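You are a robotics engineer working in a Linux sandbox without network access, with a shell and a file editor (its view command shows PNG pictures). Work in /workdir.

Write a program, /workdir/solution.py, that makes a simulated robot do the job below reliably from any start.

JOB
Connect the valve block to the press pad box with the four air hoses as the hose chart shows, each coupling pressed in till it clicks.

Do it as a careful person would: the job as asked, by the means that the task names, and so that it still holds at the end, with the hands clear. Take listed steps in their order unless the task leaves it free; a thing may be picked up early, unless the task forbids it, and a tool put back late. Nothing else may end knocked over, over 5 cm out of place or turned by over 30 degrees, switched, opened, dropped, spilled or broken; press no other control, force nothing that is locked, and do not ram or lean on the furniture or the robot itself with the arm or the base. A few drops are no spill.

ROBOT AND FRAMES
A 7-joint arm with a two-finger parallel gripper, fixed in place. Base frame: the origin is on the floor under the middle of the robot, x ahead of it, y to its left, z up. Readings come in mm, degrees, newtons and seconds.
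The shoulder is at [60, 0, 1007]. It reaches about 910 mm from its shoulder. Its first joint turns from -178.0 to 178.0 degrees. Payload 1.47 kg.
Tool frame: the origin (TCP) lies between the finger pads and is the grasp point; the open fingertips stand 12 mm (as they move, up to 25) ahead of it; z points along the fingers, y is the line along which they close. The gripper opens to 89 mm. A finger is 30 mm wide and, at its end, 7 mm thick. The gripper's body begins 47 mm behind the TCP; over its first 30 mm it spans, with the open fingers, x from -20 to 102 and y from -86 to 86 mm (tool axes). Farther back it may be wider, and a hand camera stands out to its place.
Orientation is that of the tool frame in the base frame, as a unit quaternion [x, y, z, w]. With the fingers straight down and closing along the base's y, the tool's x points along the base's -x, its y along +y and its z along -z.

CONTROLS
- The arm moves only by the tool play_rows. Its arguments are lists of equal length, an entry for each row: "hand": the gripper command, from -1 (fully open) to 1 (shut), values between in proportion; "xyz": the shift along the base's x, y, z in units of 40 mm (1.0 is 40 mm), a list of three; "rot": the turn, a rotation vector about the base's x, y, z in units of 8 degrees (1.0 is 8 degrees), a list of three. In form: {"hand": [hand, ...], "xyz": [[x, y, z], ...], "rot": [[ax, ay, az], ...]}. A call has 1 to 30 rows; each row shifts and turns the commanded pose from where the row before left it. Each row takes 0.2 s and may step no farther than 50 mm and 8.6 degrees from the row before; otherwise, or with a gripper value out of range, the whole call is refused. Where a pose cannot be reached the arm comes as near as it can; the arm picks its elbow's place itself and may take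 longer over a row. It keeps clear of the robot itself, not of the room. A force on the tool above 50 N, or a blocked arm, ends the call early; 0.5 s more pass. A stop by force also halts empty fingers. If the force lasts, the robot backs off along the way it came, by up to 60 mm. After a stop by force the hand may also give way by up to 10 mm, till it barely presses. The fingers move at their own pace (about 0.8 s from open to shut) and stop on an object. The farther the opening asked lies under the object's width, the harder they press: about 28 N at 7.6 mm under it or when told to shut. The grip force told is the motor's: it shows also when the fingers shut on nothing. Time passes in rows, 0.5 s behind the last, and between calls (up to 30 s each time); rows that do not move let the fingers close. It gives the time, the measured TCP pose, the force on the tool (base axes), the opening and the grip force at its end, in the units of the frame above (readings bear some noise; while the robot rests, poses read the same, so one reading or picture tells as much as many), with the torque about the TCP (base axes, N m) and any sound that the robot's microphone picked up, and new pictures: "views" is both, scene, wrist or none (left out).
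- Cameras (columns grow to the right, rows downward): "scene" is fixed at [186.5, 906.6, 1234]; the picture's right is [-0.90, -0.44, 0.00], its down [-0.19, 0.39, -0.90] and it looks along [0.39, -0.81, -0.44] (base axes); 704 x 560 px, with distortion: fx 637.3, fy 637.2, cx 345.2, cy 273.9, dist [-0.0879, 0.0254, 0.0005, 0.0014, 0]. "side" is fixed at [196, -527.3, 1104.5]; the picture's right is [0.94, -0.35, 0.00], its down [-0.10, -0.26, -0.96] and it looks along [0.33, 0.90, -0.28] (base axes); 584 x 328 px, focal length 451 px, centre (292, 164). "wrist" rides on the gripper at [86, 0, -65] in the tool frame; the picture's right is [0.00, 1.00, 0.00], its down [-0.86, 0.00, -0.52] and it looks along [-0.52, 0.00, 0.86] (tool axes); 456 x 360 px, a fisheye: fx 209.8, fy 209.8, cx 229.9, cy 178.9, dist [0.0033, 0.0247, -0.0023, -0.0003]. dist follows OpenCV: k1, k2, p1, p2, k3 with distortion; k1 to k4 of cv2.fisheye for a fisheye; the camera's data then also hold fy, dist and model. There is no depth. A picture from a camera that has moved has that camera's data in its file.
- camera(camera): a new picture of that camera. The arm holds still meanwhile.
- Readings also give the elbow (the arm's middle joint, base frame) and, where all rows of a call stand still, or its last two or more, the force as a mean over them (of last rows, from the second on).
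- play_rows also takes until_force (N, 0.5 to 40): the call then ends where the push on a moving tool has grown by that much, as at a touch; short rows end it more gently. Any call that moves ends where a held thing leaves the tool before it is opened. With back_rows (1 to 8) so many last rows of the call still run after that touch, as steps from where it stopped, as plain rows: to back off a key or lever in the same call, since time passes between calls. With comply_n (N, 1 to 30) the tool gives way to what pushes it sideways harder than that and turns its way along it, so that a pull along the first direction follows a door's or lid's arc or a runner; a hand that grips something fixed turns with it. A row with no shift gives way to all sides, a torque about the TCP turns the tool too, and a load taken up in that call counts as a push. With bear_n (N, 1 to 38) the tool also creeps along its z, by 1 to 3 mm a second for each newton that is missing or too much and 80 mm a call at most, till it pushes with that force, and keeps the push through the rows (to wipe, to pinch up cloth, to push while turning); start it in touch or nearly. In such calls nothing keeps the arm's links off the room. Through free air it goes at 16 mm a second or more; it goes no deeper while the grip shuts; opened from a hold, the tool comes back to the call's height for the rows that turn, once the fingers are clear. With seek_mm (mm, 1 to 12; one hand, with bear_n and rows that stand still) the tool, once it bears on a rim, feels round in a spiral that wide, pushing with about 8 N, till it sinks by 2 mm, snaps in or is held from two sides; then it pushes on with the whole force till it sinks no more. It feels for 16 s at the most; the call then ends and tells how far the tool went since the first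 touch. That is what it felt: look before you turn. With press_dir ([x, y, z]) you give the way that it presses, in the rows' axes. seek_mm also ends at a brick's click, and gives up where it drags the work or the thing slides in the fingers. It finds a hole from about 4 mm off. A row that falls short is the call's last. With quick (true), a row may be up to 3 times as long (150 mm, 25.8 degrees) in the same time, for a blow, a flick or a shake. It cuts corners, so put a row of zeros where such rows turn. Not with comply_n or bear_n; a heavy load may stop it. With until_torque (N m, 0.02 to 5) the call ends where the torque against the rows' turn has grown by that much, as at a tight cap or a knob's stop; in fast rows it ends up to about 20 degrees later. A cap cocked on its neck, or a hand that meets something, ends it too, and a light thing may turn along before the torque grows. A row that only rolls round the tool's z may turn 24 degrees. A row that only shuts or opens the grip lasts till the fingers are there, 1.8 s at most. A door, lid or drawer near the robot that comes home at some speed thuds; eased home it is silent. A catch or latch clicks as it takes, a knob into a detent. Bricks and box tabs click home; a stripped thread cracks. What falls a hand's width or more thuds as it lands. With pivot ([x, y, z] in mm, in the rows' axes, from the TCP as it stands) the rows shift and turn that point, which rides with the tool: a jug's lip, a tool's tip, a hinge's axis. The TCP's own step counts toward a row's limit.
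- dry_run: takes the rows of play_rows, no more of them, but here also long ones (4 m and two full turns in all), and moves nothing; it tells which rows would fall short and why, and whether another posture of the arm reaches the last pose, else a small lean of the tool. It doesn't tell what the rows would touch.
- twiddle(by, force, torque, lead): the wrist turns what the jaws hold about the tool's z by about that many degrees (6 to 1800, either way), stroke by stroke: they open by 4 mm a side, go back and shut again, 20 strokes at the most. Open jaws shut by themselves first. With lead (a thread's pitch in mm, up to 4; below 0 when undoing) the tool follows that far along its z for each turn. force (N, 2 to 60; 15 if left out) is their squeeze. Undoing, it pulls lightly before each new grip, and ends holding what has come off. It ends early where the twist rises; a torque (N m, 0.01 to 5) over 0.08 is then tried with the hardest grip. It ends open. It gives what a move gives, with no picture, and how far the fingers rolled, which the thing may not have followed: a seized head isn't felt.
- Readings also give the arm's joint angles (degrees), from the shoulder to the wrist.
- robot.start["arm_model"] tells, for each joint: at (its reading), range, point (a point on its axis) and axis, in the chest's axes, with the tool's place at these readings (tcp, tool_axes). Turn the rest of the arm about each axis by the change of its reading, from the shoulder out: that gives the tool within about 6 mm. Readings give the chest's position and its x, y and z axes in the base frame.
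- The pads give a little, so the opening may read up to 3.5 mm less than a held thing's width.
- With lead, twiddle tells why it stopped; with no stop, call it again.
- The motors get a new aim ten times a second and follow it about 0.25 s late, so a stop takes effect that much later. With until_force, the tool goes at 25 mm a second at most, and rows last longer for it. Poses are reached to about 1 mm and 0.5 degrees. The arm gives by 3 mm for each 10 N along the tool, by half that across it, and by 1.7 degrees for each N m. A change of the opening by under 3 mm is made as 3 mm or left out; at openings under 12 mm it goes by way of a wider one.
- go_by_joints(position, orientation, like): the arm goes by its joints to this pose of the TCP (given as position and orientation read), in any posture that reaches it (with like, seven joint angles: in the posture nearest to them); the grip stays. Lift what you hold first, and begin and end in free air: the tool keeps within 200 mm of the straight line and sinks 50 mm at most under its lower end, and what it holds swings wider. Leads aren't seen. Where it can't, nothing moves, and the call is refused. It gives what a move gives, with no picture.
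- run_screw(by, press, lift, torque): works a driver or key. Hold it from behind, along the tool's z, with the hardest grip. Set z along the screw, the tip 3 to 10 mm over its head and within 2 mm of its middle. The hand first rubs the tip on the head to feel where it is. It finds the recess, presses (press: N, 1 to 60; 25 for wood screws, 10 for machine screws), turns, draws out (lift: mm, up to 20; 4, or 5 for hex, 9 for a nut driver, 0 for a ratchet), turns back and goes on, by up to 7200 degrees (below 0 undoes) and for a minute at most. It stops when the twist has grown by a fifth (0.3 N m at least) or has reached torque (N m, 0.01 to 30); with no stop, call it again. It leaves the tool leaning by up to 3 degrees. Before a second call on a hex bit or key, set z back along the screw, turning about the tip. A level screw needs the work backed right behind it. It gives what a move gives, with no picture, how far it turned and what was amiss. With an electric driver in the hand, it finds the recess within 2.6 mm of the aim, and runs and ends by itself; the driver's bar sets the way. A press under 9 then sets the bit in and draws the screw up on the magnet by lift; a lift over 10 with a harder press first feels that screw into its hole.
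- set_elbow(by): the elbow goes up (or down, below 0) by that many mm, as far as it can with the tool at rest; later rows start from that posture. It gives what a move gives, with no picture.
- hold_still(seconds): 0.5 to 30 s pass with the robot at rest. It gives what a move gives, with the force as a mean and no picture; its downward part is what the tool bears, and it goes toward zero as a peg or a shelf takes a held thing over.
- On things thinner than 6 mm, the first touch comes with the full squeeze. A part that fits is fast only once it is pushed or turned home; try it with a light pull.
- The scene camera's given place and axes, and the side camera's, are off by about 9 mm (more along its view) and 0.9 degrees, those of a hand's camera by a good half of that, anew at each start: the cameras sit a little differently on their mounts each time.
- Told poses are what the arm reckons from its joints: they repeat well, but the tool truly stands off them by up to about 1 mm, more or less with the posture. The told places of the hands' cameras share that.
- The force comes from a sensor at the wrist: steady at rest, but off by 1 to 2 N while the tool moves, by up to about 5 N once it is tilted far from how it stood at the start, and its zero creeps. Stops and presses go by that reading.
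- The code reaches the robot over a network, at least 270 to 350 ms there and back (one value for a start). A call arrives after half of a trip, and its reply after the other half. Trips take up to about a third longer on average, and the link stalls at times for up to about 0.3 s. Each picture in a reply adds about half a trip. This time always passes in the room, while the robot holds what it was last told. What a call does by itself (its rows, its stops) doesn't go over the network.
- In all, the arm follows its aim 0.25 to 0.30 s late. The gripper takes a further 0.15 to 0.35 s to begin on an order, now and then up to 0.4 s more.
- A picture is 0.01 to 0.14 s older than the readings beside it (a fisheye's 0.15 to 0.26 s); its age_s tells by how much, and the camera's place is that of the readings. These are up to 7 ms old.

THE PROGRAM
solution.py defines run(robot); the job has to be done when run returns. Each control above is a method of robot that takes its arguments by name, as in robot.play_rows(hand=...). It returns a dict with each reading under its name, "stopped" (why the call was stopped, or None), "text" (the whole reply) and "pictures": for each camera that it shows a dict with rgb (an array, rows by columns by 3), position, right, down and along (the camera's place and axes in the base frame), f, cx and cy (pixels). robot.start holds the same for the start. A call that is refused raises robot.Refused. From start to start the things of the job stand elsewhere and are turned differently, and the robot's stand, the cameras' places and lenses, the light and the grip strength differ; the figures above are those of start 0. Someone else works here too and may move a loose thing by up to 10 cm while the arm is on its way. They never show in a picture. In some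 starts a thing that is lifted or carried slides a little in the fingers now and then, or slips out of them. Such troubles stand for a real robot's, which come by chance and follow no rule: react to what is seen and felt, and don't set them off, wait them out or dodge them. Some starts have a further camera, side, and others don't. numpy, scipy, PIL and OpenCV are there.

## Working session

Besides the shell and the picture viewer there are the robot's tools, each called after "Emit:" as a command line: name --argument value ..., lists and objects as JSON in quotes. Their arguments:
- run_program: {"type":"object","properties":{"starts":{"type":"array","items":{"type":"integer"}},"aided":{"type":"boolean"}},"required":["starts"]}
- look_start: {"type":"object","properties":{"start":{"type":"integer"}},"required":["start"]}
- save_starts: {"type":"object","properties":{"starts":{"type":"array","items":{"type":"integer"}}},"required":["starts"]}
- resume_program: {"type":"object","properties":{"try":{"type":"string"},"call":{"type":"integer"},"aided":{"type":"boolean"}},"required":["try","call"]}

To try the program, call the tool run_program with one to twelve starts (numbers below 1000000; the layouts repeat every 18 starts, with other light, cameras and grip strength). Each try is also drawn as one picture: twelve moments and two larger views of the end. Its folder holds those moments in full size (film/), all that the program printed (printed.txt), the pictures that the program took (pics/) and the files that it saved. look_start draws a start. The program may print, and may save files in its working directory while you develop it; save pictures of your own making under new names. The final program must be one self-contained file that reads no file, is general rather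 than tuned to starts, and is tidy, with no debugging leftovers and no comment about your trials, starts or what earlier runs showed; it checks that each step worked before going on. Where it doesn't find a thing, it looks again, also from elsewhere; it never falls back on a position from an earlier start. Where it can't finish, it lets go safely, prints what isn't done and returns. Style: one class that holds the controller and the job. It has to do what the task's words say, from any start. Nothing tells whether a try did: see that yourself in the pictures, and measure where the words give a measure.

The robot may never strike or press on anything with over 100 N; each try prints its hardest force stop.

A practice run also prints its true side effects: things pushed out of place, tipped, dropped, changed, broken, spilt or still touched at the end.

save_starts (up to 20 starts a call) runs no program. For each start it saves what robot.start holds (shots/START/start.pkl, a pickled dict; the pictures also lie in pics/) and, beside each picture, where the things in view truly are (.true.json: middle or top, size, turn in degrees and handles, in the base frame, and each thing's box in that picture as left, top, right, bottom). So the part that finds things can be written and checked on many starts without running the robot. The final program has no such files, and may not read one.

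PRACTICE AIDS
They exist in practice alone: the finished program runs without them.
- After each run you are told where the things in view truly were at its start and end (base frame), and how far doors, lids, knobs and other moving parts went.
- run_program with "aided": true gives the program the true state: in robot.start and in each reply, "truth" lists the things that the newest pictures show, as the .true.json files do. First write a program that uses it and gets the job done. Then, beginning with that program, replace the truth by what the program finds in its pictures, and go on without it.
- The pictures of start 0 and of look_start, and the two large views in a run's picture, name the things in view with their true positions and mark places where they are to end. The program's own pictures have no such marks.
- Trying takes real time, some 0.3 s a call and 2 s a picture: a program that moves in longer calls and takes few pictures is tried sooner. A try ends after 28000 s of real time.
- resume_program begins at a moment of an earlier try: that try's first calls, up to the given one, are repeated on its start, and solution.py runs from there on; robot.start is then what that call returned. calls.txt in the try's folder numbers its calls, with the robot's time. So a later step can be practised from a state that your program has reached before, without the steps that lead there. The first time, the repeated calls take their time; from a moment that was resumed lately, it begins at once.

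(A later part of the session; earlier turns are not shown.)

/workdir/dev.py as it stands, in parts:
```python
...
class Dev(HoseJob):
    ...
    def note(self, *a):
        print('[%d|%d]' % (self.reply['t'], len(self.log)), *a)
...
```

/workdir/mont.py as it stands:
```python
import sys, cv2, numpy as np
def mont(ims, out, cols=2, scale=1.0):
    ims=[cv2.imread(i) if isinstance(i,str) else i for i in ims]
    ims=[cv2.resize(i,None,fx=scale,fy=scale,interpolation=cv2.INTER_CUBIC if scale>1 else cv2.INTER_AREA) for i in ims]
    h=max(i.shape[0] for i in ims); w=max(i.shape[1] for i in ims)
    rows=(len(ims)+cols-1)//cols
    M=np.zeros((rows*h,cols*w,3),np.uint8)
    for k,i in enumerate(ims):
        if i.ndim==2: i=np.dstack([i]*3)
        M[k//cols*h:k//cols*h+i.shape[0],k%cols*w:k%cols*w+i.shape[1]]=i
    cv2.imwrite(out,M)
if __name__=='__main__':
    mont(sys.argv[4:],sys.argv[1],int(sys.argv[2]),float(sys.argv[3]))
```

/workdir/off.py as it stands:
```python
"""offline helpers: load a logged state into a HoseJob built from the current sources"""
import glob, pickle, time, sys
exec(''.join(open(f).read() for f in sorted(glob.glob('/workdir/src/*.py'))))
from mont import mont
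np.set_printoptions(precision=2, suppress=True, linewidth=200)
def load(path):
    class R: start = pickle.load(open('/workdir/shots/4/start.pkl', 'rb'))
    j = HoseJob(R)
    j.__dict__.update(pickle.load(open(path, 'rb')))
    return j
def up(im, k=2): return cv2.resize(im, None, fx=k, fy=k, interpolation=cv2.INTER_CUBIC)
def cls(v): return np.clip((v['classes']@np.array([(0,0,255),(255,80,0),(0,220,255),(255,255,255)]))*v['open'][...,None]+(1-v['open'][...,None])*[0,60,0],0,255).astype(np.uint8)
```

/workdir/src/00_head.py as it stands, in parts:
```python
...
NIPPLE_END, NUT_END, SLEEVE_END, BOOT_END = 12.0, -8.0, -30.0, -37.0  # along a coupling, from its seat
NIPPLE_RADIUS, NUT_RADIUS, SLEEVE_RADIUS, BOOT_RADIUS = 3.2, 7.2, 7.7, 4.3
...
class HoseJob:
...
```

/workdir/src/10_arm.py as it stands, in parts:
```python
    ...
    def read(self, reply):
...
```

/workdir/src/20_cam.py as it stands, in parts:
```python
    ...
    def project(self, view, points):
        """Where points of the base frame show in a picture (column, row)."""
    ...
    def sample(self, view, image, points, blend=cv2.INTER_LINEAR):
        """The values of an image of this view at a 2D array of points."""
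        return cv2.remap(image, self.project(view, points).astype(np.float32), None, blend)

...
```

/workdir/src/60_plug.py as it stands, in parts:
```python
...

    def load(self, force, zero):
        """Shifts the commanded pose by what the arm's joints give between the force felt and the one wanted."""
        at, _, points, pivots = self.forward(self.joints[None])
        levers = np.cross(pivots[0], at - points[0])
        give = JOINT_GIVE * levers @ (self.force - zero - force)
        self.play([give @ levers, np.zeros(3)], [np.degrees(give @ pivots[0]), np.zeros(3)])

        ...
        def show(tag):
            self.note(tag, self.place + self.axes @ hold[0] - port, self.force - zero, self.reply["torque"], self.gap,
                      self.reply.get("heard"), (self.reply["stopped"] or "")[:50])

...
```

Emit:
run_program --starts '[4,8,0,12]' --aided true

```text
start 4: the program ran to its end; ended at 461 s after 302 calls; force stops 0; side effects: wj red hose a on the floor; wj red hose b on the floor; wj yellow hose is still touched; picture: runs/012_start4/film.png
truly, at the start (base frame, mm): red air hose middle [452.0, 394.0, 729.0]; red coupling middle [476.0, 247.0, 732.0], turned -50.0 degrees; red coupling middle [516.0, 264.0, 732.0], turned 21.0 degrees; blue air hose middle [539.0, -113.0, 730.0]; blue coupling middle [460.0, 9.0, 732.0], turned 21.0 degrees; blue coupling middle [489.0, 26.0, 732.0], turned 6.0 degrees; yellow air hose middle [443.0, 304.0, 726.0]; yellow coupling middle [499.0, 168.0, 732.0], turned -145.0 degrees; yellow coupling middle [537.0, 190.0, 731.0], turned -149.0 degrees; black air hose middle [578.0, -63.0, 727.0]; black coupling middle [550.0, 73.0, 732.0], turned -10.0 degrees; black coupling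 middle [584.0, 89.0, 732.0], turned 177.0 degrees; press pad box middle [720.0, 25.0, 749.0], turned -86.0 degrees; valve block middle [689.0, 311.0, 750.0], turned -85.0 degrees
truly, at the end (base frame, mm): red air hose middle [275.0, 459.0, -3.0]; red coupling middle [376.0, 642.0, 2.0], turned 160.0 degrees; red coupling middle [67.0, 447.0, 2.0], turned 82.0 degrees; blue air hose middle [554.0, -140.0, 727.0]; blue coupling middle [493.0, -7.0, 732.0], turned 20.0 degrees; blue coupling middle [528.0, 6.0, 732.0], turned 23.0 degrees; yellow air hose middle [544.0, -11.0, 788.0]; yellow coupling middle [588.0, 102.0, 743.0], turned 167.0 degrees; yellow coupling middle [580.0, 127.0, 733.0], turned 169.0 degrees; black air hose middle [679.0, 112.0, 913.0]; black coupling middle [673.0, -11.0, 780.0], turned 66.0 degrees; black coupling middle [665.0, 229.0, 780.0], turned 10.0 degrees; press pad box middle [720.0, 25.0, 749.0], turned -86.0 degrees; valve block middle [689.0, 311.0, 750.0], turned -85.0 degrees; hose chart middle [896.0, 171.0, 859.0], turned -88.0 degrees
.39 -0.09  9.09] [0.3 0.1 0.8] [-0.09, 0.36, -0.1] 15.3 None stopped in row 8: the force on the tool changed by
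[342|40] load [-0.56 -0.08  9.  ] [ 1.5 -0.3  2.6] [-0.08, 0.28, -0.12] 15.3 None 
[343|40] 7 [-0.92 -0.43  7.92] [ 1.7 -0.1  4.2] [-0.05, 0.22, -0.09] 15.3 None 
[344|40] 10 [-0.93 -0.54  7.52] [2.1 1.1 6.2] [-0.01, 0.19, -0.09] 15.3 None 
[346|40] 13 [-2.31 -0.5   5.09] [1.7 1.3 5.5] [-0.02, 0.19, -0.08] 15.3 None 
[347|40] 16 [-2.65 -0.7   4.72] [ 2.3  1.6 10.3] [0.0, 0.08, -0.07] 15.3 None 
[348|40] 19 [-3.03 -0.79  4.26] [ 1.8  0.3 15.3] [-0.01, 0.1, -0.07] 15.3 None 
[349|40] 22 [-3.03 -0.85  4.23] [ 4.2  2.4 17. ] [0.04, 0.04, -0.03] 15.3 None 
[350|40] 24 [-2.97 -0.77  4.19] [ 4.4  1.8 19.5] [0.04, -0.09, -0.07] 15.3 None 
[352|40] 26 [-2.99 -0.73  4.2 ] [ 4.7  2.8 20.7] [0.06, -0.07, -0.04] 15.3 None 
[353|40] unload [-3.02 -0.77  4.2 ] [1.5 0.7 8.7] [-0.03, 0.16, -0.08] 15.3 None 
[354|40] unload [-2.98 -0.77  4.12] [-2.5 -1.1  5. ] [-0.07, 0.36, -0.07] 15.3 None 
[355|40] unload [-2.92 -0.77  4.19] [-1.9 -0.7  3.2] [-0.08, 0.37, -0.09] 15.3 None 
[362|42] plugged False
[384|46] black 4 [(np.float64(0.68), np.float64(0.7))]
[403|49] pick black 0.65 [518.15 130.17   8.07] [-0.46  0.89  0.01] 158 0 6.7 0.7 16.2 20 -0.6
[412|49] down [-0.1  -0.07 -0.38] None
[415|49] gap 15.6 [ 0.1 -0.4  0.2]
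[429|51] ring [ 0.32 -0.2   0.  ] 15.3
[437|52] touch [0.06 0.16 8.75] [0.3 0.3 1.1] [-0.07, 0.36, -0.15] 15.3 None stopped in row 8: the force on the tool changed by
[438|52] load [-0.29  0.26  8.93] [ 1.9 -0.1  3.2] [-0.06, 0.28, -0.13] 15.3 None 
[439|52] 7 [-0.31  0.23  8.79] [1.8 0.8 5.7] [-0.07, 0.25, -0.14] 15.3 None 
[440|52] 10 [-0.29  0.19  7.63] [ 2.6 -0.5  6.9] [-0.09, 0.16, -0.13] 15.3 None 
[442|52] 13 [-0.39  0.09  7.49] [3.6 0.1 8.8] [-0.05, 0.08, -0.12] 15.3 None 
[443|52] 16 [-0.97  0.13  6.43] [ 3.6 -0.1 11.6] [-0.07, 0.05, -0.14] 15.3 None 
[444|52] 19 [-2.41  0.19  3.43] [ 3.7 -0.3 11.7] [-0.08, 0.02, -0.15] 15.3 None 
[445|52] 22 [-2.64  0.1   3.19] [ 3.6  0.3 17.5] [-0.05, -0.06, -0.1] 15.3 None 
[447|52] 24 [-3.24 -0.04  3.29] [ 3.3 -0.8 20.3] [-0.1, -0.16, -0.14] 15.3 None 
[448|52] 26 [-3.19 -0.06  3.23] [ 3.3  0.  23.5] [-0.08, -0.05, -0.09] 15.3 None 
[449|52] unload [-3.14 -0.03  3.23] [-1.5 -0.1  8.2] [-0.05, 0.24, -0.1] 15.3 None 
[450|52] unload [-3.12 -0.1   3.27] [-3.1  0.5  3.8] [-0.06, 0.43, -0.11] 15.3 None 
[452|52] unload [-3.19 -0.1   3.31] [-2.7  0.6  2.4] [-0.07, 0.43, -0.12] 15.3 None 
[458|54] plugged False

start 8: the program ran to its end; ended at 205 s after 133 calls; force stops 0; side effects: wj yellow hose b is still touched; picture: runs/012_start8/film.png
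truly, at the start (base frame, mm): red air hose middle [570.0, 362.0, 730.0]; red coupling middle [517.0, 224.0, 734.0], turned 5.0 degrees; red coupling middle [559.0, 214.0, 734.0], turned 161.0 degrees; blue air hose middle [434.0, -132.0, 730.0]; blue coupling middle [475.0, 10.0, 734.0], turned 151.0 degrees; blue coupling middle [514.0, -8.0, 734.0], turned -22.0 degrees; yellow air hose middle [674.0, 366.0, 730.0]; yellow coupling middle [583.0, 249.0, 734.0], turned 134.0 degrees; yellow coupling middle [648.0, 214.0, 734.0], turned 150.0 degrees; black air hose middle [545.0, -24.0, 730.0]; black coupling middle [534.0, 131.0, 734.0], turned 166.0 degrees; black coupling middle [594.0, 111.0, 734.0], turned 156.0 degrees
truly, at the end (base frame, mm): red air hose middle [569.0, 362.0, 730.0]; red coupling middle [517.0, 224.0, 734.0], turned 9.0 degrees; red coupling middle [559.0, 214.0, 734.0], turned 10.0 degrees; blue air hose middle [434.0, -132.0, 730.0]; blue coupling middle [475.0, 10.0, 734.0], turned 151.0 degrees; blue coupling middle [514.0, -8.0, 734.0], turned -22.0 degrees; yellow air hose middle [708.0, 68.0, 888.0]; yellow coupling middle [729.0, 217.0, 784.0], turned -175.0 degrees; yellow coupling middle [527.0, -26.0, 882.0], turned -103.0 degrees; black air hose middle [545.0, -24.0, 730.0]; black coupling middle [534.0, 131.0, 734.0], turned 166.0 degrees; black coupling middle [594.0, 111.0, 734.0], turned 156.0 degrees; press pad box middle [694.0, -41.0, 752.0], turned -105.0 degrees; hose chart middle [898.0, 45.0, 859.0], turned -105.0 degrees; valve block middle [766.0, 238.0, 753.0], turned -102.0 degrees
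[62|10] yellow 4 [(np.float64(0.79), np.float64(0.8)), (np.float64(0.78), np.float64(0.6))]
[83|13] pick yellow 0.81 [577.1  236.36   8.1 ] [-0.39 -0.92 -0.  ] 158 0 6.7 0.6 6.4 28 6.0
[92|13] down [-0.51 -0.74  0.68] None
[94|13] gap 15.7 [-0.1 -0.2  0. ]
[109|15] ring [-0.83 -0.07  0.  ] 15.7
[117|16] touch [ 0.11 -0.08  8.36] [0.2 0.4 0.7] [0.0, 0.03, -0.02] 15.7 None stopped in row 9: the force on the tool changed by
[118|16] load [-0.34  0.02  7.98] [1.1 0.5 2.5] [0.0, -0.11, -0.03] 15.7 None 
[119|16] 7 [-0.43  0.15  7.92] [ 1.3 -0.1  4.9] [0.03, -0.11, 0.02] 15.7 None 
[121|16] 10 [-0.62  0.09  6.92] [1.1 0.8 7.5] [0.03, -0.23, 0.0] 15.7 None 
[122|16] 13 [-0.72 -0.31  6.18] [ 1.5  0.4 10.1] [0.04, -0.3, 0.03] 15.7 None 
[123|16] 16 [-2.18 -0.21  3.26] [ 1.3  0.9 11.4] [0.06, -0.26, 0.05] 15.7 None 
[124|16] 19 [-2.8  -0.18  2.76] [ 1.2  0.3 15. ] [0.07, -0.46, 0.06] 15.7 None 
[126|16] 22 [-3.12 -0.19  2.42] [ 0.7  0.3 20.2] [0.06, -0.49, 0.02] 15.7 None 
[127|16] 24 [-3.22 -0.35  2.32] [ 3.1  0.6 21.9] [0.09, -0.52, 0.04] 15.7 None 
[128|16] 26 [-3.24 -0.25  2.38] [ 1.9  0.2 24.1] [0.1, -0.56, 0.05] 15.7 None 
[130|16] unload [-3.32 -0.18  2.36] [-1.2 -0.1  7.9] [0.0, -0.16, 0.0] 15.7 None 
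[131|16] unload [-3.1  -0.16  2.3 ] [-2.6 -0.9  3.2] [-0.01, 0.05, 0.01] 15.7 None 
[132|16] unload [-2.98 -0.36  2.24] [-2.  -0.3  0.3] [-0.02, 0.08, -0.02] 15.7 None 
[139|18] plugged False
[161|22] yellow 4 [(np.float64(0.83), np.float64(0.5))]
[181|25] pick yellow 0.84 [607.51 180.14   5.9 ] [-0.91  0.11 -0.41] 158 15 11 0.4 0.9 28 0.0
[191|25] down [ 0.49  0.3  -0.18] None
[194|25] gap 15.7 [ 0.2 -0.2  0.2]
[203|26] no carry

start 0: the program ran to its end; ended at 385 s after 245 calls; force stops 0; side effects: none; picture: runs/012_start0/film.png
truly, at the start (base frame, mm): red air hose middle [509.0, 481.0, 740.0]; red coupling middle [432.0, 359.0, 738.0], turned -26.0 degrees; red coupling middle [466.0, 345.0, 739.0], turned -23.0 degrees; blue air hose middle [543.0, -34.0, 735.0]; blue coupling middle [469.0, 95.0, 738.0], turned 35.0 degrees; blue coupling middle [509.0, 108.0, 739.0], turned -55.0 degrees; yellow air hose middle [516.0, 431.0, 735.0]; yellow coupling middle [528.0, 286.0, 738.0], turned -169.0 degrees; yellow coupling middle [567.0, 292.0, 738.0], turned -168.0 degrees; black air hose middle [557.0, 62.0, 739.0]; black coupling middle [559.0, 206.0, 739.0], turned -77.0 degrees; black coupling middle [578.0, 205.0, 738.0], turned 177.0 degrees
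truly, at the end (base frame, mm): red air hose middle [551.0, 517.0, 748.0]; red coupling middle [427.0, 440.0, 738.0], turned 127.0 degrees; red coupling middle [440.0, 426.0, 739.0], turned 130.0 degrees; blue air hose middle [589.0, 8.0, 734.0]; blue coupling middle [465.0, 98.0, 738.0], turned 63.0 degrees; blue coupling middle [577.0, 169.0, 738.0], turned 19.0 degrees; yellow air hose middle [605.0, 478.0, 783.0]; yellow coupling middle [624.0, 420.0, 786.0], turned -163.0 degrees; yellow coupling middle [601.0, 323.0, 740.0], turned -169.0 degrees; black air hose middle [681.0, 242.0, 901.0]; black coupling middle [647.0, 108.0, 781.0], turned 72.0 degrees; black coupling middle [632.0, 369.0, 786.0], turned 7.0 degrees; press pad box middle [690.0, 146.0, 755.0], turned -85.0 degrees; valve block middle [653.0, 448.0, 756.0], turned -85.0 degrees; hose chart middle [852.0, 296.0, 866.0], turned -85.0 degrees
 10.15] [0.  0.1 0.1] [0.04, 0.01, 0.02] 15.1 None stopped in row 7: the force on the tool changed by
[241|32] load [-0.39 -0.09  9.53] [ 0.1 -0.4  2.2] [0.04, -0.02, 0.05] 15.1 None 
[258|32] seek [-0.03  2.16  2.48] [ -2.1 -11.2   8.7] [-0.22, -0.19, -0.24] 15.1 None 
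[260|32] 7 [0.26 2.13 2.48] [-2.9 -5.2  9.4] [-0.06, -0.16, -0.08] 15.1 None 
[261|32] 10 [1.19 1.6  2.22] [-2.7 -3.  11. ] [0.03, -0.28, -0.04] 15.1 None 
[262|32] 13 [1.36 1.41 2.19] [ 0.5 -0.7 12. ] [0.08, -0.38, 0.04] 15.1 None 
[264|32] 16 [1.35 1.38 2.19] [-2.  -0.7 15.2] [0.08, -0.35, 0.02] 15.1 None 
[265|32] 19 [1.42 1.2  2.16] [ 0.7 -0.3 17.8] [0.12, -0.46, 0.02] 15.1 None 
[266|32] 22 [1.49 0.87 1.64] [ 0.6  0.6 20.8] [0.19, -0.58, 0.05] 14.8 None 
[268|32] 24 [1.47 0.83 1.57] [ 0.5 -0.4 22.7] [0.14, -0.51, 0.02] 14.8 None 
[269|32] 26 [1.35 0.83 1.41] [ 1.1  1.1 24.4] [0.21, -0.6, 0.02] 14.8 None 
[270|32] unload [1.   0.85 1.31] [-3.8 -2.3  7.8] [0.03, -0.3, 0.01] 14.8 None 
[272|32] unload [0.99 0.87 1.33] [-4.  -2.5  4.7] [-0.05, -0.1, 0.01] 14.8 None 
[273|32] unload [1.08 0.87 1.33] [-4.9 -2.9  2.4] [0.0, -0.17, 0.02] 14.8 None 
[280|34] plugged False
[302|38] black 4 [(np.float64(0.81), np.float64(0.1))]
[323|41] pick black 0.71 [503.46 273.45   3.99] [-0.94  0.13 -0.31] 158 0 11 0.1 0.2 28 0.0
[332|41] down [ 0.2  -0.33 -0.29] None
[335|41] gap 15.1 [0.6 0.  0.1]
[350|43] ring [ 0.78 -0.11  0.  ] 15.1
[359|44] touch [0.85 0.38 6.9 ] [ 0.9  0.1 -0.3] [-0.02, 0.05, 0.02] 15.1 None stopped in row 8: the force on the tool changed by
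[360|44] load [0.67 0.11 7.36] [3.6 0.5 1.6] [0.0, -0.08, -0.01] 15.1 None 
[361|44] 7 [0.65 0.15 7.21] [2.5 0.3 4.2] [-0.01, -0.12, -0.01] 15.1 None 
[363|44] 10 [0.53 0.18 6.41] [3.6 1.1 5.9] [0.02, -0.15, 0.02] 15.1 None 
[364|44] 13 [ 0.83 -0.04  4.08] [6.5 1.5 5.4] [0.05, -0.24, 0.04] 15.1 None 
[365|44] 16 [ 0.91 -0.13  3.33] [6.5 0.9 9.1] [0.04, -0.31, 0.01] 15.1 None 
[366|44] 19 [0.76 0.01 2.76] [ 9.2  1.  12.1] [0.04, -0.46, 0.01] 15.1 None 
[368|44] 22 [ 0.85 -0.03  2.27] [ 8.3  0.5 15.3] [0.04, -0.45, 0.03] 15.1 None 
[369|44] 24 [0.8  0.05 1.47] [ 7.6  1.6 18.1] [0.08, -0.47, 0.05] 15.1 None 
[370|44] 26 [ 0.85  0.   -2.33] [11.3  2.7 13.7] [0.1, -0.54, 0.03] 15.1 snap 
[372|44] unload [ 0.85  0.06 -2.36] [7.6 0.7 2.7] [0.09, -0.33, 0.0] 15.1 None 
[373|44] unload [ 0.83  0.02 -2.33] [4.8 0.6 0. ] [-0.01, -0.12, 0.01] 15.1 None 
[374|44] unload [ 0.86 -0.05 -2.28] [ 4.1  0.2 -2.4] [-0.02, -0.12, 0.01] 15.1 None 
[382|46] plugged True

start 12: the program ran to its end; ended at 202 s after 136 calls; force stops 0; side effects: wj yellow hose a is still touched; wj yellow hose b is still touched; picture: runs/012_start12/film.png
truly, at the start (base frame, mm): red air hose middle [545.0, 428.0, 741.0]; red coupling middle [449.0, 307.0, 743.0], turned -24.0 degrees; red coupling middle [488.0, 304.0, 743.0], turned 150.0 degrees; blue air hose middle [471.0, -98.0, 740.0]; blue coupling middle [476.0, 52.0, 743.0], turned 167.0 degrees; blue coupling middle [500.0, 43.0, 743.0], turned -132.0 degrees; yellow air hose middle [560.0, 446.0, 743.0]; yellow coupling middle [558.0, 303.0, 743.0], turned -172.0 degrees; yellow coupling middle [605.0, 306.0, 743.0], turned -169.0 degrees; black air hose middle [546.0, -9.0, 739.0]; black coupling middle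 [563.0, 138.0, 743.0], turned 125.0 degrees; black coupling middle [606.0, 126.0, 743.0], turned 149.0 degrees; press pad box middle [710.0, 52.0, 761.0], turned -93.0 degrees
truly, at the end (base frame, mm): red air hose middle [591.0, 265.0, 759.0]; red coupling middle [456.0, 336.0, 743.0], turned -111.0 degrees; red coupling middle [470.0, 310.0, 743.0], turned -113.0 degrees; blue air hose middle [471.0, -98.0, 740.0]; blue coupling middle [476.0, 52.0, 743.0], turned 167.0 degrees; blue coupling middle [500.0, 43.0, 743.0], turned -132.0 degrees; yellow air hose middle [631.0, 119.0, 839.0]; yellow coupling middle [577.0, 38.0, 917.0], turned 105.0 degrees; yellow coupling middle [541.0, 38.0, 889.0], turned 157.0 degrees; black air hose middle [546.0, -9.0, 739.0]; black coupling middle [563.0, 138.0, 743.0], turned 125.0 degrees; black coupling middle [606.0, 126.0, 743.0], turned 149.0 degrees; press pad box middle [710.0, 52.0, 761.0], turned -93.0 degrees; valve block middle [713.0, 338.0, 762.0], turned -100.0 degrees; hose chart middle [892.0, 177.0, 871.0], turned -93.0 degrees
[59|10] yellow 4 [(np.float64(0.74), np.float64(0.6)), (np.float64(0.73), np.float64(0.5))]
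[80|13] pick yellow 0.82 [556.58 288.91   8.07] [-0.09 -1.   -0.  ] 158 0 6.7 0.5 0.1 28 0.0
[89|13] down [-0.14  0.1   0.21] None
[92|13] gap 15.6 [ 0.  -0.3  0.1]
[109|16] ring [-0.5   0.12  0.  ] 15.6
[117|17] touch [0.13 0.34 7.53] [ 0.  -0.1 -0.2] [-0.01, 0.05, -0.01] 15.6 None stopped in row 8: the force on the tool changed by
[118|17] load [-0.01  0.34  7.79] [0.8 0.  3.4] [-0.02, -0.02, -0.03] 15.6 None 
[119|17] 7 [-0.1   0.28  7.79] [1.5 1.3 5.5] [0.02, -0.07, -0.01] 15.6 None 
[120|17] 10 [-0.4   0.36  6.59] [3.3 1.1 6.2] [0.01, -0.1, -0.03] 15.6 None 
[122|17] 13 [-0.43 -0.05  5.79] [2.  1.5 9.6] [0.03, -0.17, -0.02] 15.6 None 
[123|17] 16 [-1.45  0.14  3.16] [ 2.5  1.2 10.3] [0.02, -0.26, -0.06] 15.6 None 
[124|17] 19 [-2.61 -0.46  2.49] [ 2.1  1.5 15.6] [0.04, -0.41, -0.01] 15.6 None 
[126|17] 22 [-3.45 -0.46  2.06] [ 1.1  0.9 18.9] [0.02, -0.45, 0.0] 15.6 None 
[127|17] 24 [-3.76 -0.56  1.82] [ 1.5  1.  22.5] [0.04, -0.46, -0.02] 15.6 None 
[128|17] 26 [-3.68 -0.46  1.68] [ 2.8  0.5 24.5] [0.04, -0.49, -0.02] 15.6 None 
[129|17] unload [-3.62 -0.31  1.64] [-1.9 -0.2  6.9] [-0.1, -0.09, -0.1] 15.6 None 
[131|17] unload [-3.48 -0.25  1.66] [-2.2 -1.2  2.9] [-0.12, 0.06, -0.09] 15.6 None 
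[132|17] unload [-3.46 -0.26  1.7 ] [-1.8 -1.   1.5] [-0.13, 0.12, -0.07] 15.6 None 
[138|19] plugged False
[160|23] yellow 4 [(np.float64(0.77), np.float64(0.6))]
[180|26] pick yellow 0.82 [608.7  235.6   33.76] [-0.66 -0.72 -0.18] 158 30 8.5 0.4 0.0 28 0.0
[189|26] down [ 0.63 -0.4  -0.03] None
[192|26] gap 15.6 [-0.2  0.4  0.4]
[201|27] no carry
```

View /workdir/runs/012_start4/film.png

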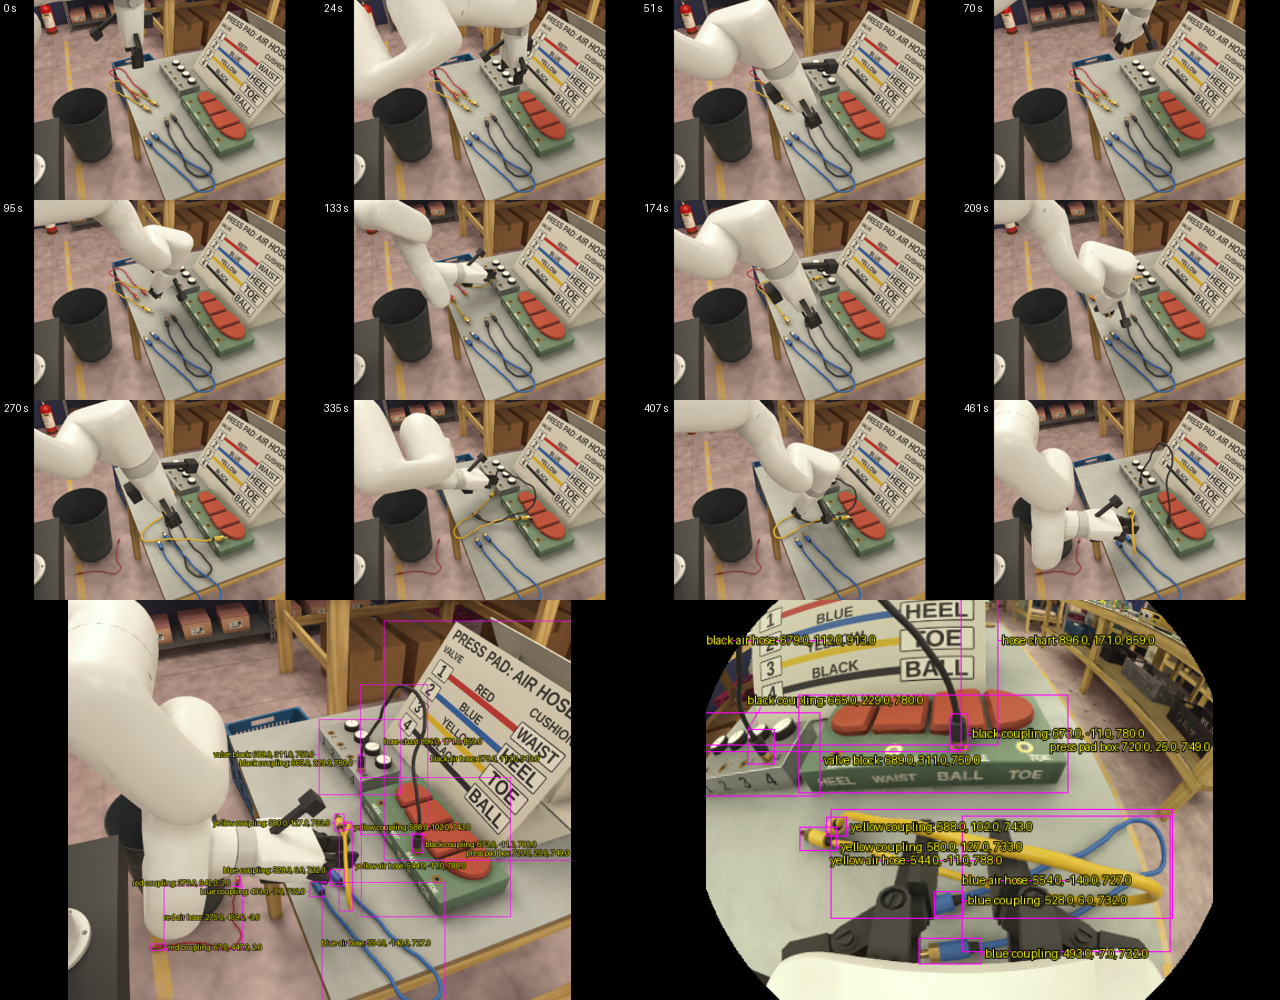

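```bash
cd /workdir && cat > show.py <<'E'
"""show.py RUN idx... [-c x0,y0,x1,y1] [-s scale] [-n cols]: montage of logged wrist views"""
import sys, pickle, glob, cv2, numpy as np
from mont import mont
a=sys.argv[1:]; crop=None; sc=1; cols=4; ims=[]; L=None
while a:
    x=a.pop(0)
    if x=='-c': crop=list(map(int,a.pop(0).split(',')))
    elif x=='-s': sc=float(a.pop(0))
    elif x=='-n': cols=int(a.pop(0))
    elif '_' in x: r,n=x.split('_'); L=pickle.load(open(f'runs/{int(r):03d}_start{n}/log.pkl','rb'))['log']; nm=x
    else:
        im=L[int(x)]['rgb'][...,::-1]
        if crop: im=im[crop[1]:crop[3],crop[0]:crop[2]]
        im=cv2.resize(im,None,fx=sc,fy=sc,interpolation=cv2.INTER_CUBIC)
        cv2.putText(im,nm+':'+x,(2,12),0,0.45,(0,255,0),1); ims.append(im)
mont(ims,'v/a.png',cols)
E
python3 show.py -c 140,80,320,290 -s 2 -n 5 12_8 13 14 15 16 17 12_0 41 42 43 44 45 12_12 13 15 16 17 18
```

```text
(no output)
```

View /workdir/v/a.png

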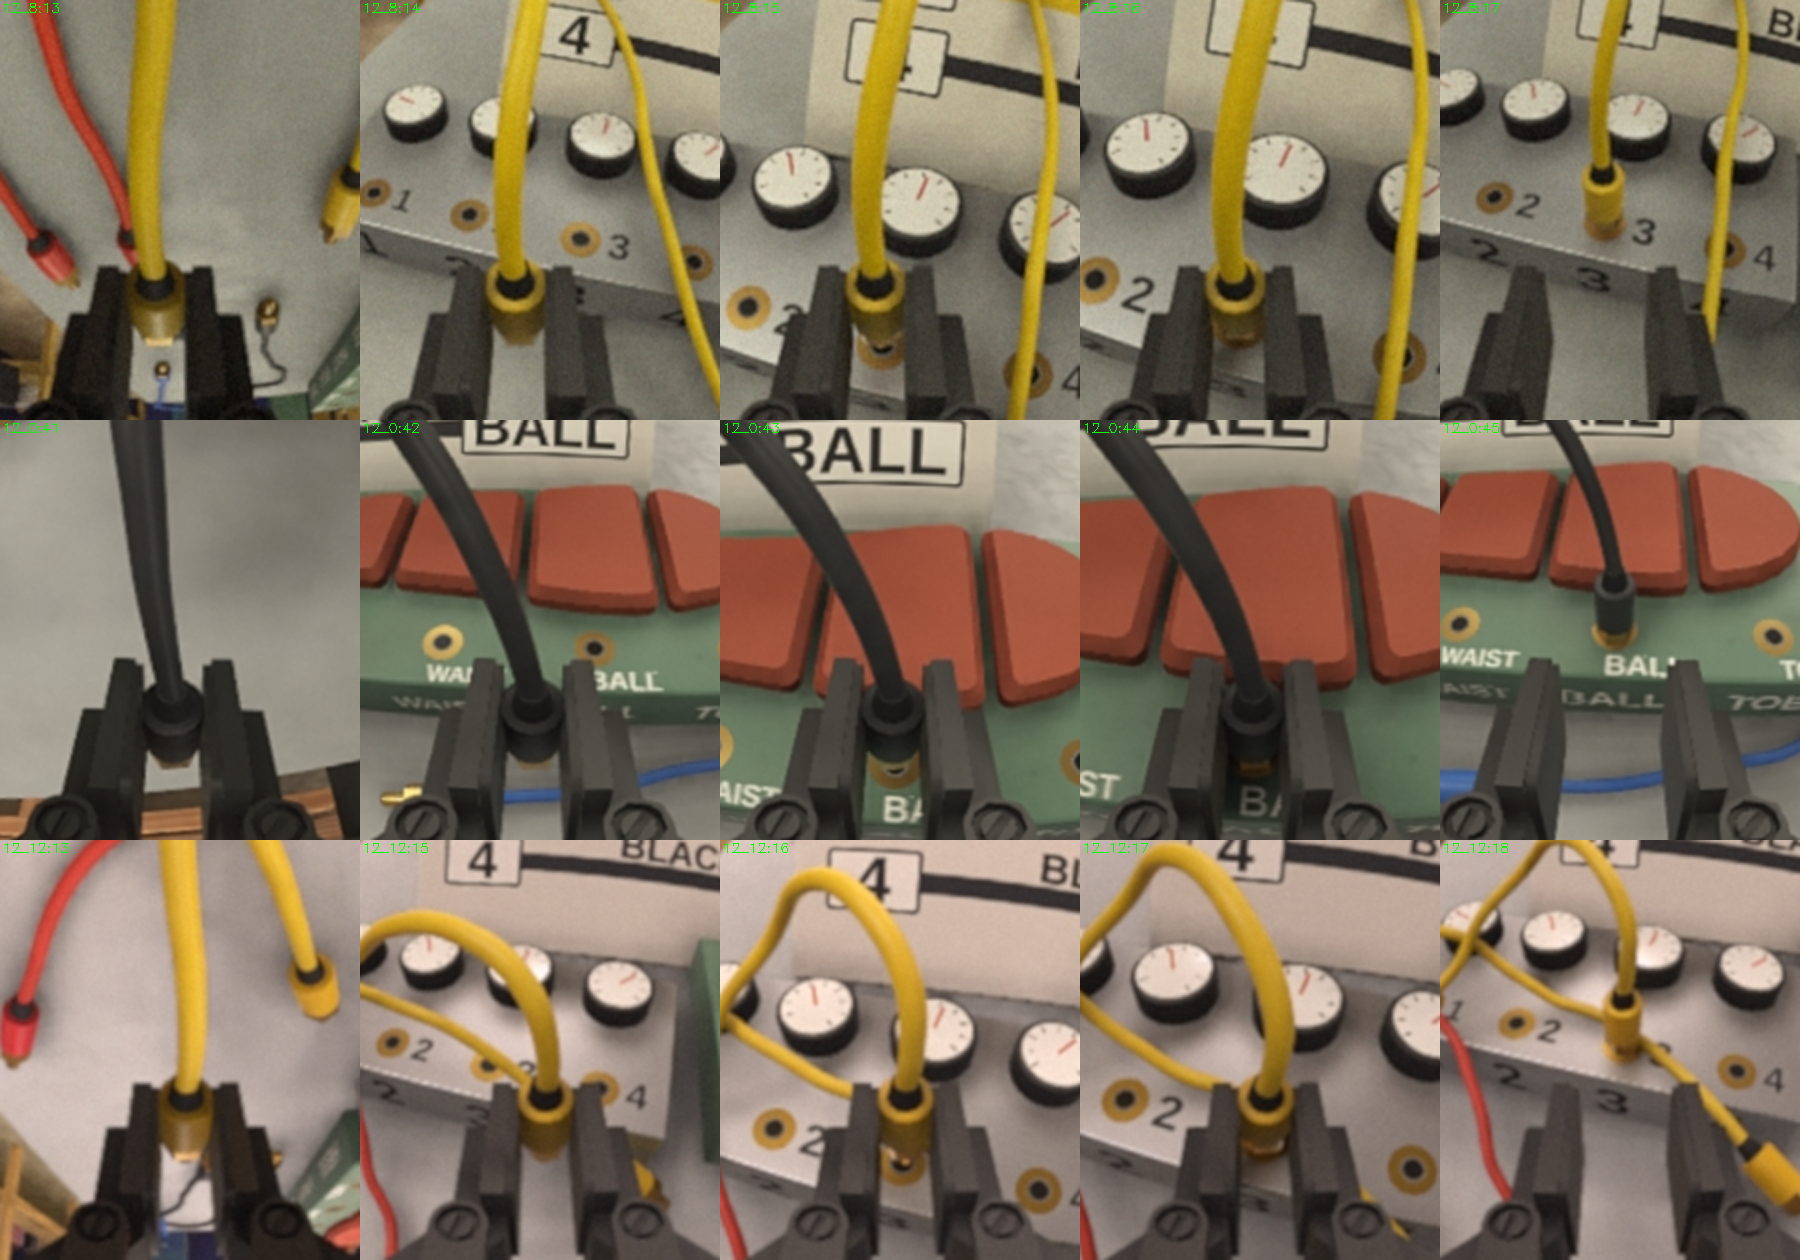

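```bash
cd /workdir && grep -v -E "\] (unload|load|[0-9]+) " runs/012_start4/printed.txt | cut -c1-150 | head -30; python3 show.py -n 4 12_4 7 13 14 17 19 20 23 25 12_12 8 14 18 21 12_0 8 14 17 20
```

```text
[62|10] yellow 4 [(np.float64(0.68), np.float64(0.6)), (np.float64(0.67), np.float64(1.0))]
[89|13] down [ 0.02  0.74 -0.41] None
[93|13] gap 15.3 [ 0.  -0.3  0.1]
[107|15] ring [-0.65  0.08  0.  ] 15.3
[113|16] touch [-4.86  0.35 15.52] [3.4 0.3 2.8] [-0.16, 0.53, -0.09] 15.3 None stopped in row 3: the force on the tool changed by
[132|16] seek [-7.62 -3.01  9.83] [6.6 0.6 8.4] [-0.15, 0.36, -0.13] 15.3 None 
[153|18] plugged False
[175|22] yellow 4 [(np.float64(0.68), np.float64(0.7))]
[204|25] down [ 0.16  0.31 -0.1 ] None
[206|25] gap 15.3 [ 0.4 -0.5  0.3]
[221|27] ring [ 0.46 -0.35  0.  ] 15.3
[228|28] touch [-5.13  0.13 13.96] [7.3 0.2 2.6] [-0.05, 0.48, -0.19] 15.3 None stopped in row 4: the force on the tool changed by
[240|28] seek [-7.63 -0.85  7.61] [7.8 0.2 3.8] [-0.03, 0.45, -0.15] 15.3 None stopped in row 8: it sank and bears again, or is h
[261|30] plugged False
[282|34] black 4 [(np.float64(0.73), np.float64(0.8)), (np.float64(0.72), np.float64(0.7))]
[311|37] down [ 0.19 -0.17  0.62] None
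[314|37] gap 15.3 [-0.1 -0.2  0.4]
[333|39] ring [-0.33 -0.31  0.  ] 15.3
[341|40] touch [-0.39 -0.09  9.09] [0.3 0.1 0.8] [-0.09, 0.36, -0.1] 15.3 None stopped in row 8: the force on the tool changed by
[362|42] plugged False
[384|46] black 4 [(np.float64(0.68), np.float64(0.7))]
[412|49] down [-0.1  -0.07 -0.38] None
[415|49] gap 15.6 [ 0.1 -0.4  0.2]
[429|51] ring [ 0.32 -0.2   0.  ] 15.3
[437|52] touch [0.06 0.16 8.75] [0.3 0.3 1.1] [-0.07, 0.36, -0.15] 15.3 None stopped in row 8: the force on the tool changed by
[458|54] plugged False
```

View /workdir/v/a.png

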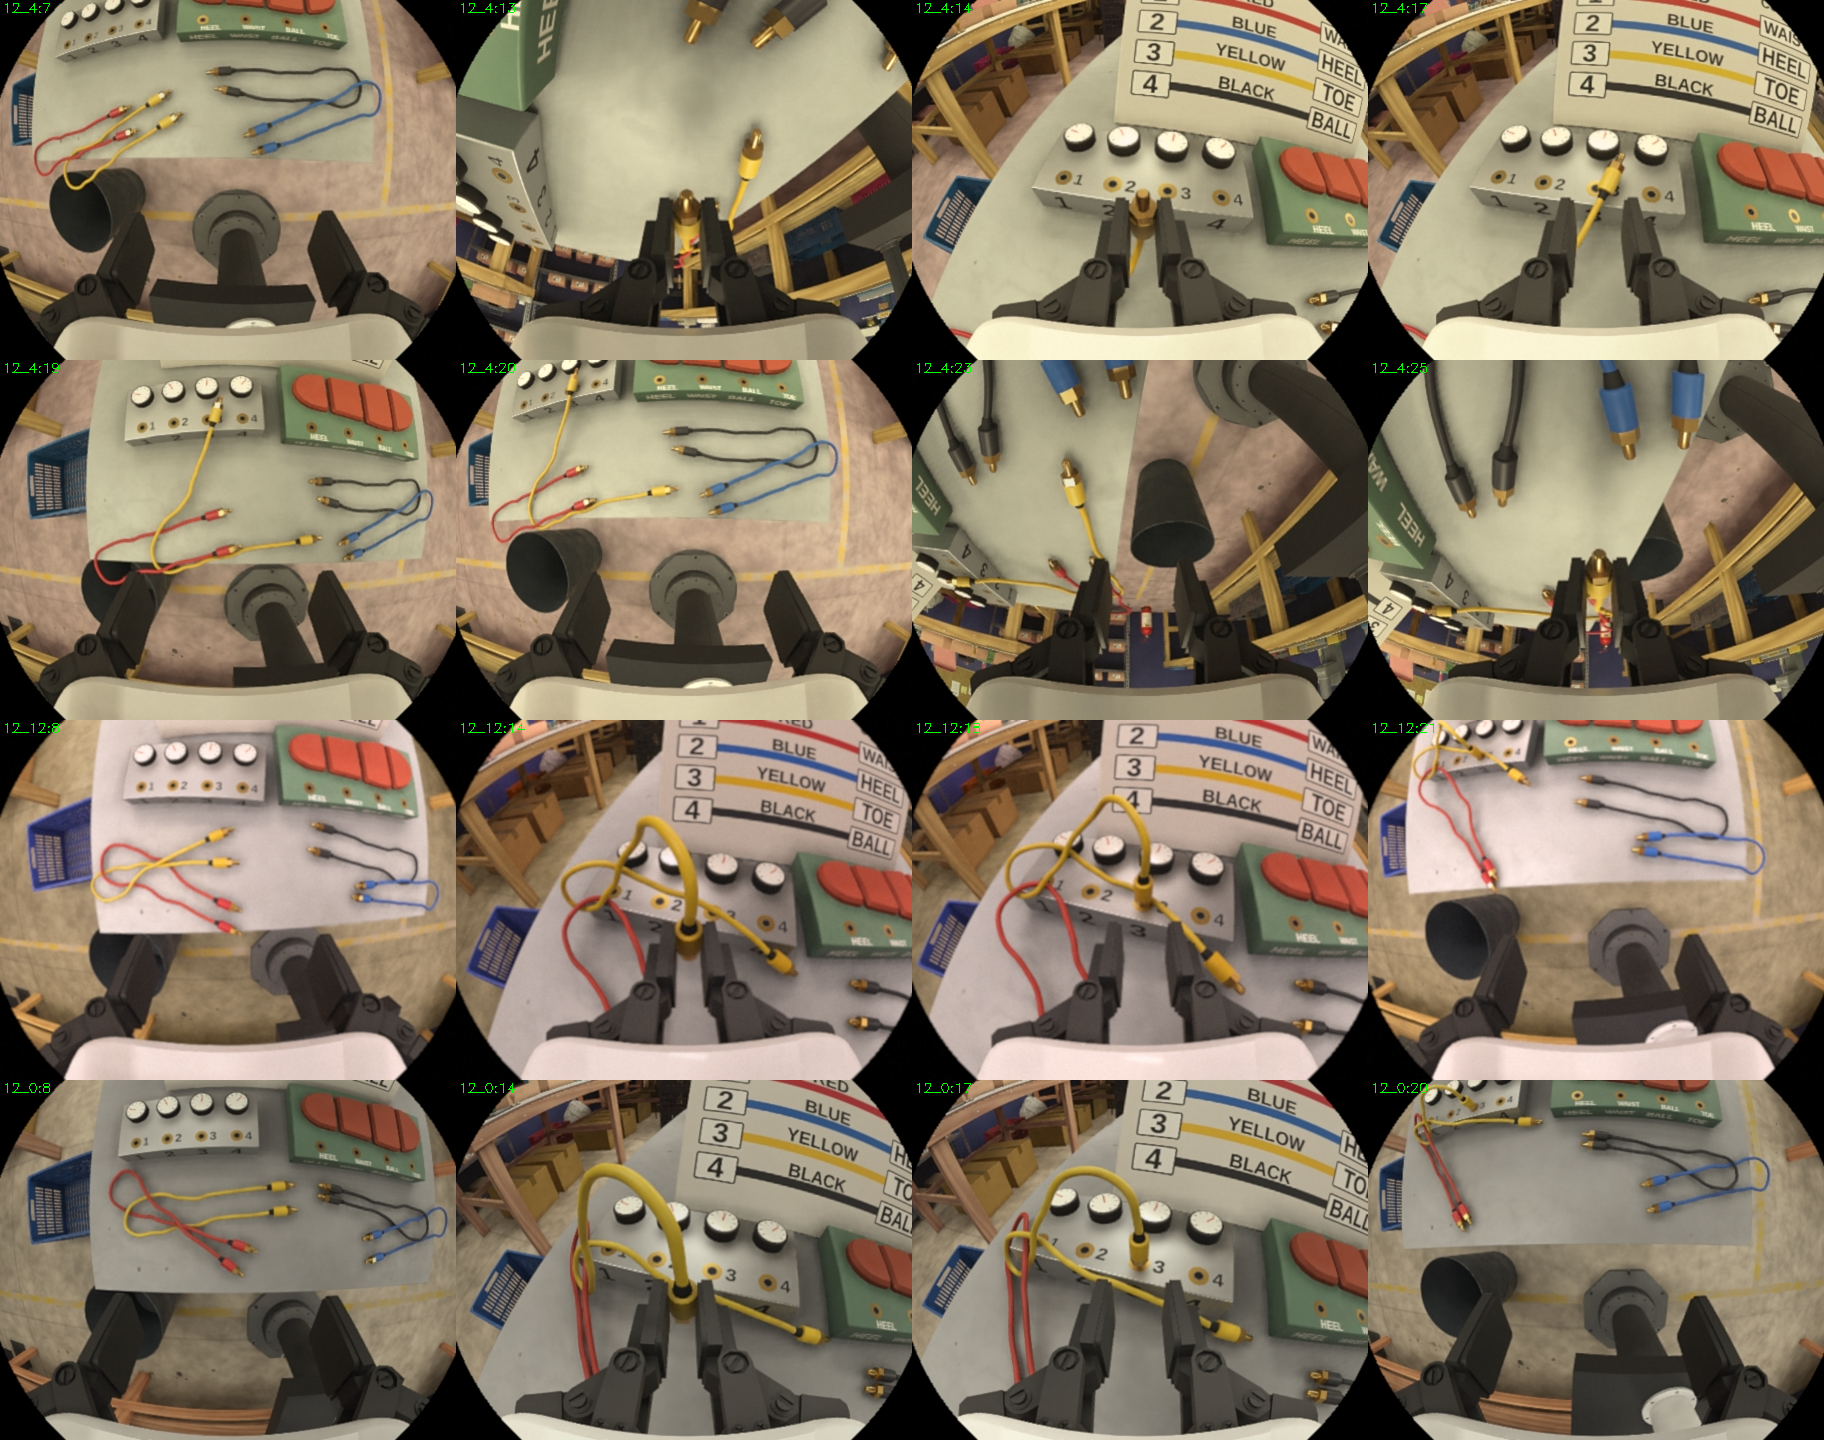

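```bash
cd /workdir && python3 - <<'E'
s=open('src/60_plug.py').read()
s=s.replace('''    def load(self''','''    def see_hold(self, view, hold):
        """How a coupling lies between the fingers by the rims that show of it, and how clearly they show."""
        image = np.sqrt(cv2.GaussianBlur(view["rgb"].astype(np.float32), (0, 0), 0.6))
        rims = ((SLEEVE_END, SLEEVE_RADIUS, 0, 60), (SLEEVE_END, SLEEVE_RADIUS, 110, 145), (SLEEVE_END, BOOT_RADIUS, 0, 90),
                (NUT_END, SLEEVE_RADIUS, 0, 55), (0.0, NUT_RADIUS - 0.3, 0, 30))
        shifts, tilts = np.mgrid[-9:6:0.2, -24:24:0.75].reshape(2, -1)
        axes = Rotation.from_rotvec(np.outer(tilts, [0, 1, 0]), degrees=True).apply(hold[1])
        near = np.cross(axes, [0, -1, 0])
        seats = hold[0] - 24 * (hold[1] - axes) + shifts[:, None] * np.cross(hold[1], [0, 1, 0])
        marks = 0
        for along, radius, first, last in rims:
            angles = np.radians(np.outer([-1, 1], np.linspace(first, last, 5))).reshape(-1, 1)
            spokes = np.cos(angles) * near[:, None] + np.sin(angles) * [0, 1, 0]
            centres = (seats + self.scale * along * axes)[:, None]
            inner, outer = [self.sample(view, image, view["place"] + (centres + reach * spokes) @ view["axes"].T)
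                            for reach in self.scale * radius + np.array([-0.5, 0.5])]
            marks = marks + np.sqrt(np.linalg.norm(inner - outer, axis=-1)).mean(1) / len(rims)
        best = np.argmax(marks - 0.0001 * tilts ** 2 - 0.002 * shifts ** 2)
        self.note("hold", round(shifts[best], 1), tilts[best], round(marks[best], 2), round(np.median(marks), 2))
        return (seats[best], axes[best]), marks[best] / np.median(marks)

    def load(self''')
open('src/60_plug.py','w').write(s)
E
cat >> off.py <<'E'
HoseJob.note = lambda self, *a: print(*a)
def draw_hold(j, v, hold, k=5, box=(180,190,265,280)):
    im=up(np.clip(np.sqrt(v['rgb'][box[1]:box[3],box[0]:box[2],::-1]/255.)*290,0,255).astype(np.uint8),k)
    s,a=hold; n=np.cross(a,[0,-1,0]); t=np.radians(np.arange(0,360,15))[:,None]
    for al,r in ((0,6.9),(-8,7.7),(-30,7.7),(-30,4.3),(-37,4.3)):
        P=s+j.scale*(al*a+r*(np.cos(t)*n+np.sin(t)*[0,1,0]))
        for p in j.project(v,v['place']+P@v['axes'].T):
            cv2.circle(im,tuple(((p-box[:2]+.5)*k).astype(int).tolist()),1,(0,255,0) if al in(0,-37) else (255,0,255),-1)
    return im
E
cat > t6.py <<'E'
from off import *
ims=[]
for n,ks in ((8,(13,14,15,16)),(0,(30,31,41,42,43)),(12,(13,15,16)),(4,(37,38,39,49,50,51))):
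    j=load(f'runs/012_start{n}/log.pkl')
    for k in ks:
        v=j.log[k]; h,m=j.see_hold(v,v['hold'])
        c=min(((np.array(t['centre'])-v['place'])@v['axes']-(h[0]-12.5*h[1]) for t in v['truth'] if 'coupl' in t['name']),key=np.linalg.norm)
        print('   ',n,k,round(m,2),'truth err along/far/y',round(c@h[1],1),round(c@np.cross(h[1],[0,1,0]),1),round(c[1],1))
        ims.append(draw_hold(j,v,h,3))
mont(ims,'v/a.png',6)
E
python3 t6.py
```

```text
hold -1.6 18.0 1.25 0.94
    8 13 1.33 truth err along/far/y -2.4 4.5 0.4
hold -0.8 -3.0 1.39 1.05
    8 14 1.33 truth err along/far/y -2.6 -1.5 0.0
hold -0.4 -3.0 1.35 1.08
    8 15 1.25 truth err along/far/y -2.2 -2.0 0.3
hold -0.4 -3.75 1.4 1.03
    8 16 1.36 truth err along/far/y -3.1 -2.7 -0.4
hold -0.6 20.25 1.09 0.85
    0 30 1.27 truth err along/far/y -0.9 4.1 -0.6
hold 5.4 13.5 1.05 0.78
    0 31 1.36 truth err along/far/y 0.4 -3.0 -0.7
hold 1.4 -4.5 0.99 0.75
    0 41 1.32 truth err along/far/y -2.2 -0.2 0.1
hold 1.0 -5.25 0.9 0.75
    0 42 1.2 truth err along/far/y -1.8 0.0 -0.8
hold 0.8 -3.75 0.91 0.74
    0 43 1.23 truth err along/far/y -1.9 -0.2 -0.6
hold -1.8 21.75 1.23 0.89
    12 13 1.37 truth err along/far/y -2.3 3.9 0.3
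hold -1.4 0.75 1.34 1.0
    12 15 1.34 truth err along/far/y -2.1 0.5 0.8
hold -1.8 0.0 1.36 1.0
    12 16 1.37 truth err along/far/y -2.0 0.7 -0.1
hold 0.8 3.75 1.03 0.82
    4 37 1.26 truth err along/far/y -2.0 -0.6 -0.4
hold -0.4 0.75 1.05 0.82
    4 38 1.27 truth err along/far/y -1.2 0.5 -0.2
hold 0.8 4.5 0.99 0.74
    4 39 1.34 truth err along/far/y -1.0 -0.3 -0.3
hold 1.0 2.25 1.07 0.82
    4 49 1.31 truth err along/far/y -2.0 -0.6 -0.1
hold 4.6 22.5 1.6 0.9
    4 50 1.79 truth err along/far/y -1.1 0.0 0.6
hold 4.6 22.5 1.55 0.86
    4 51 1.8 truth err along/far/y -0.7 -0.2 0.3
```

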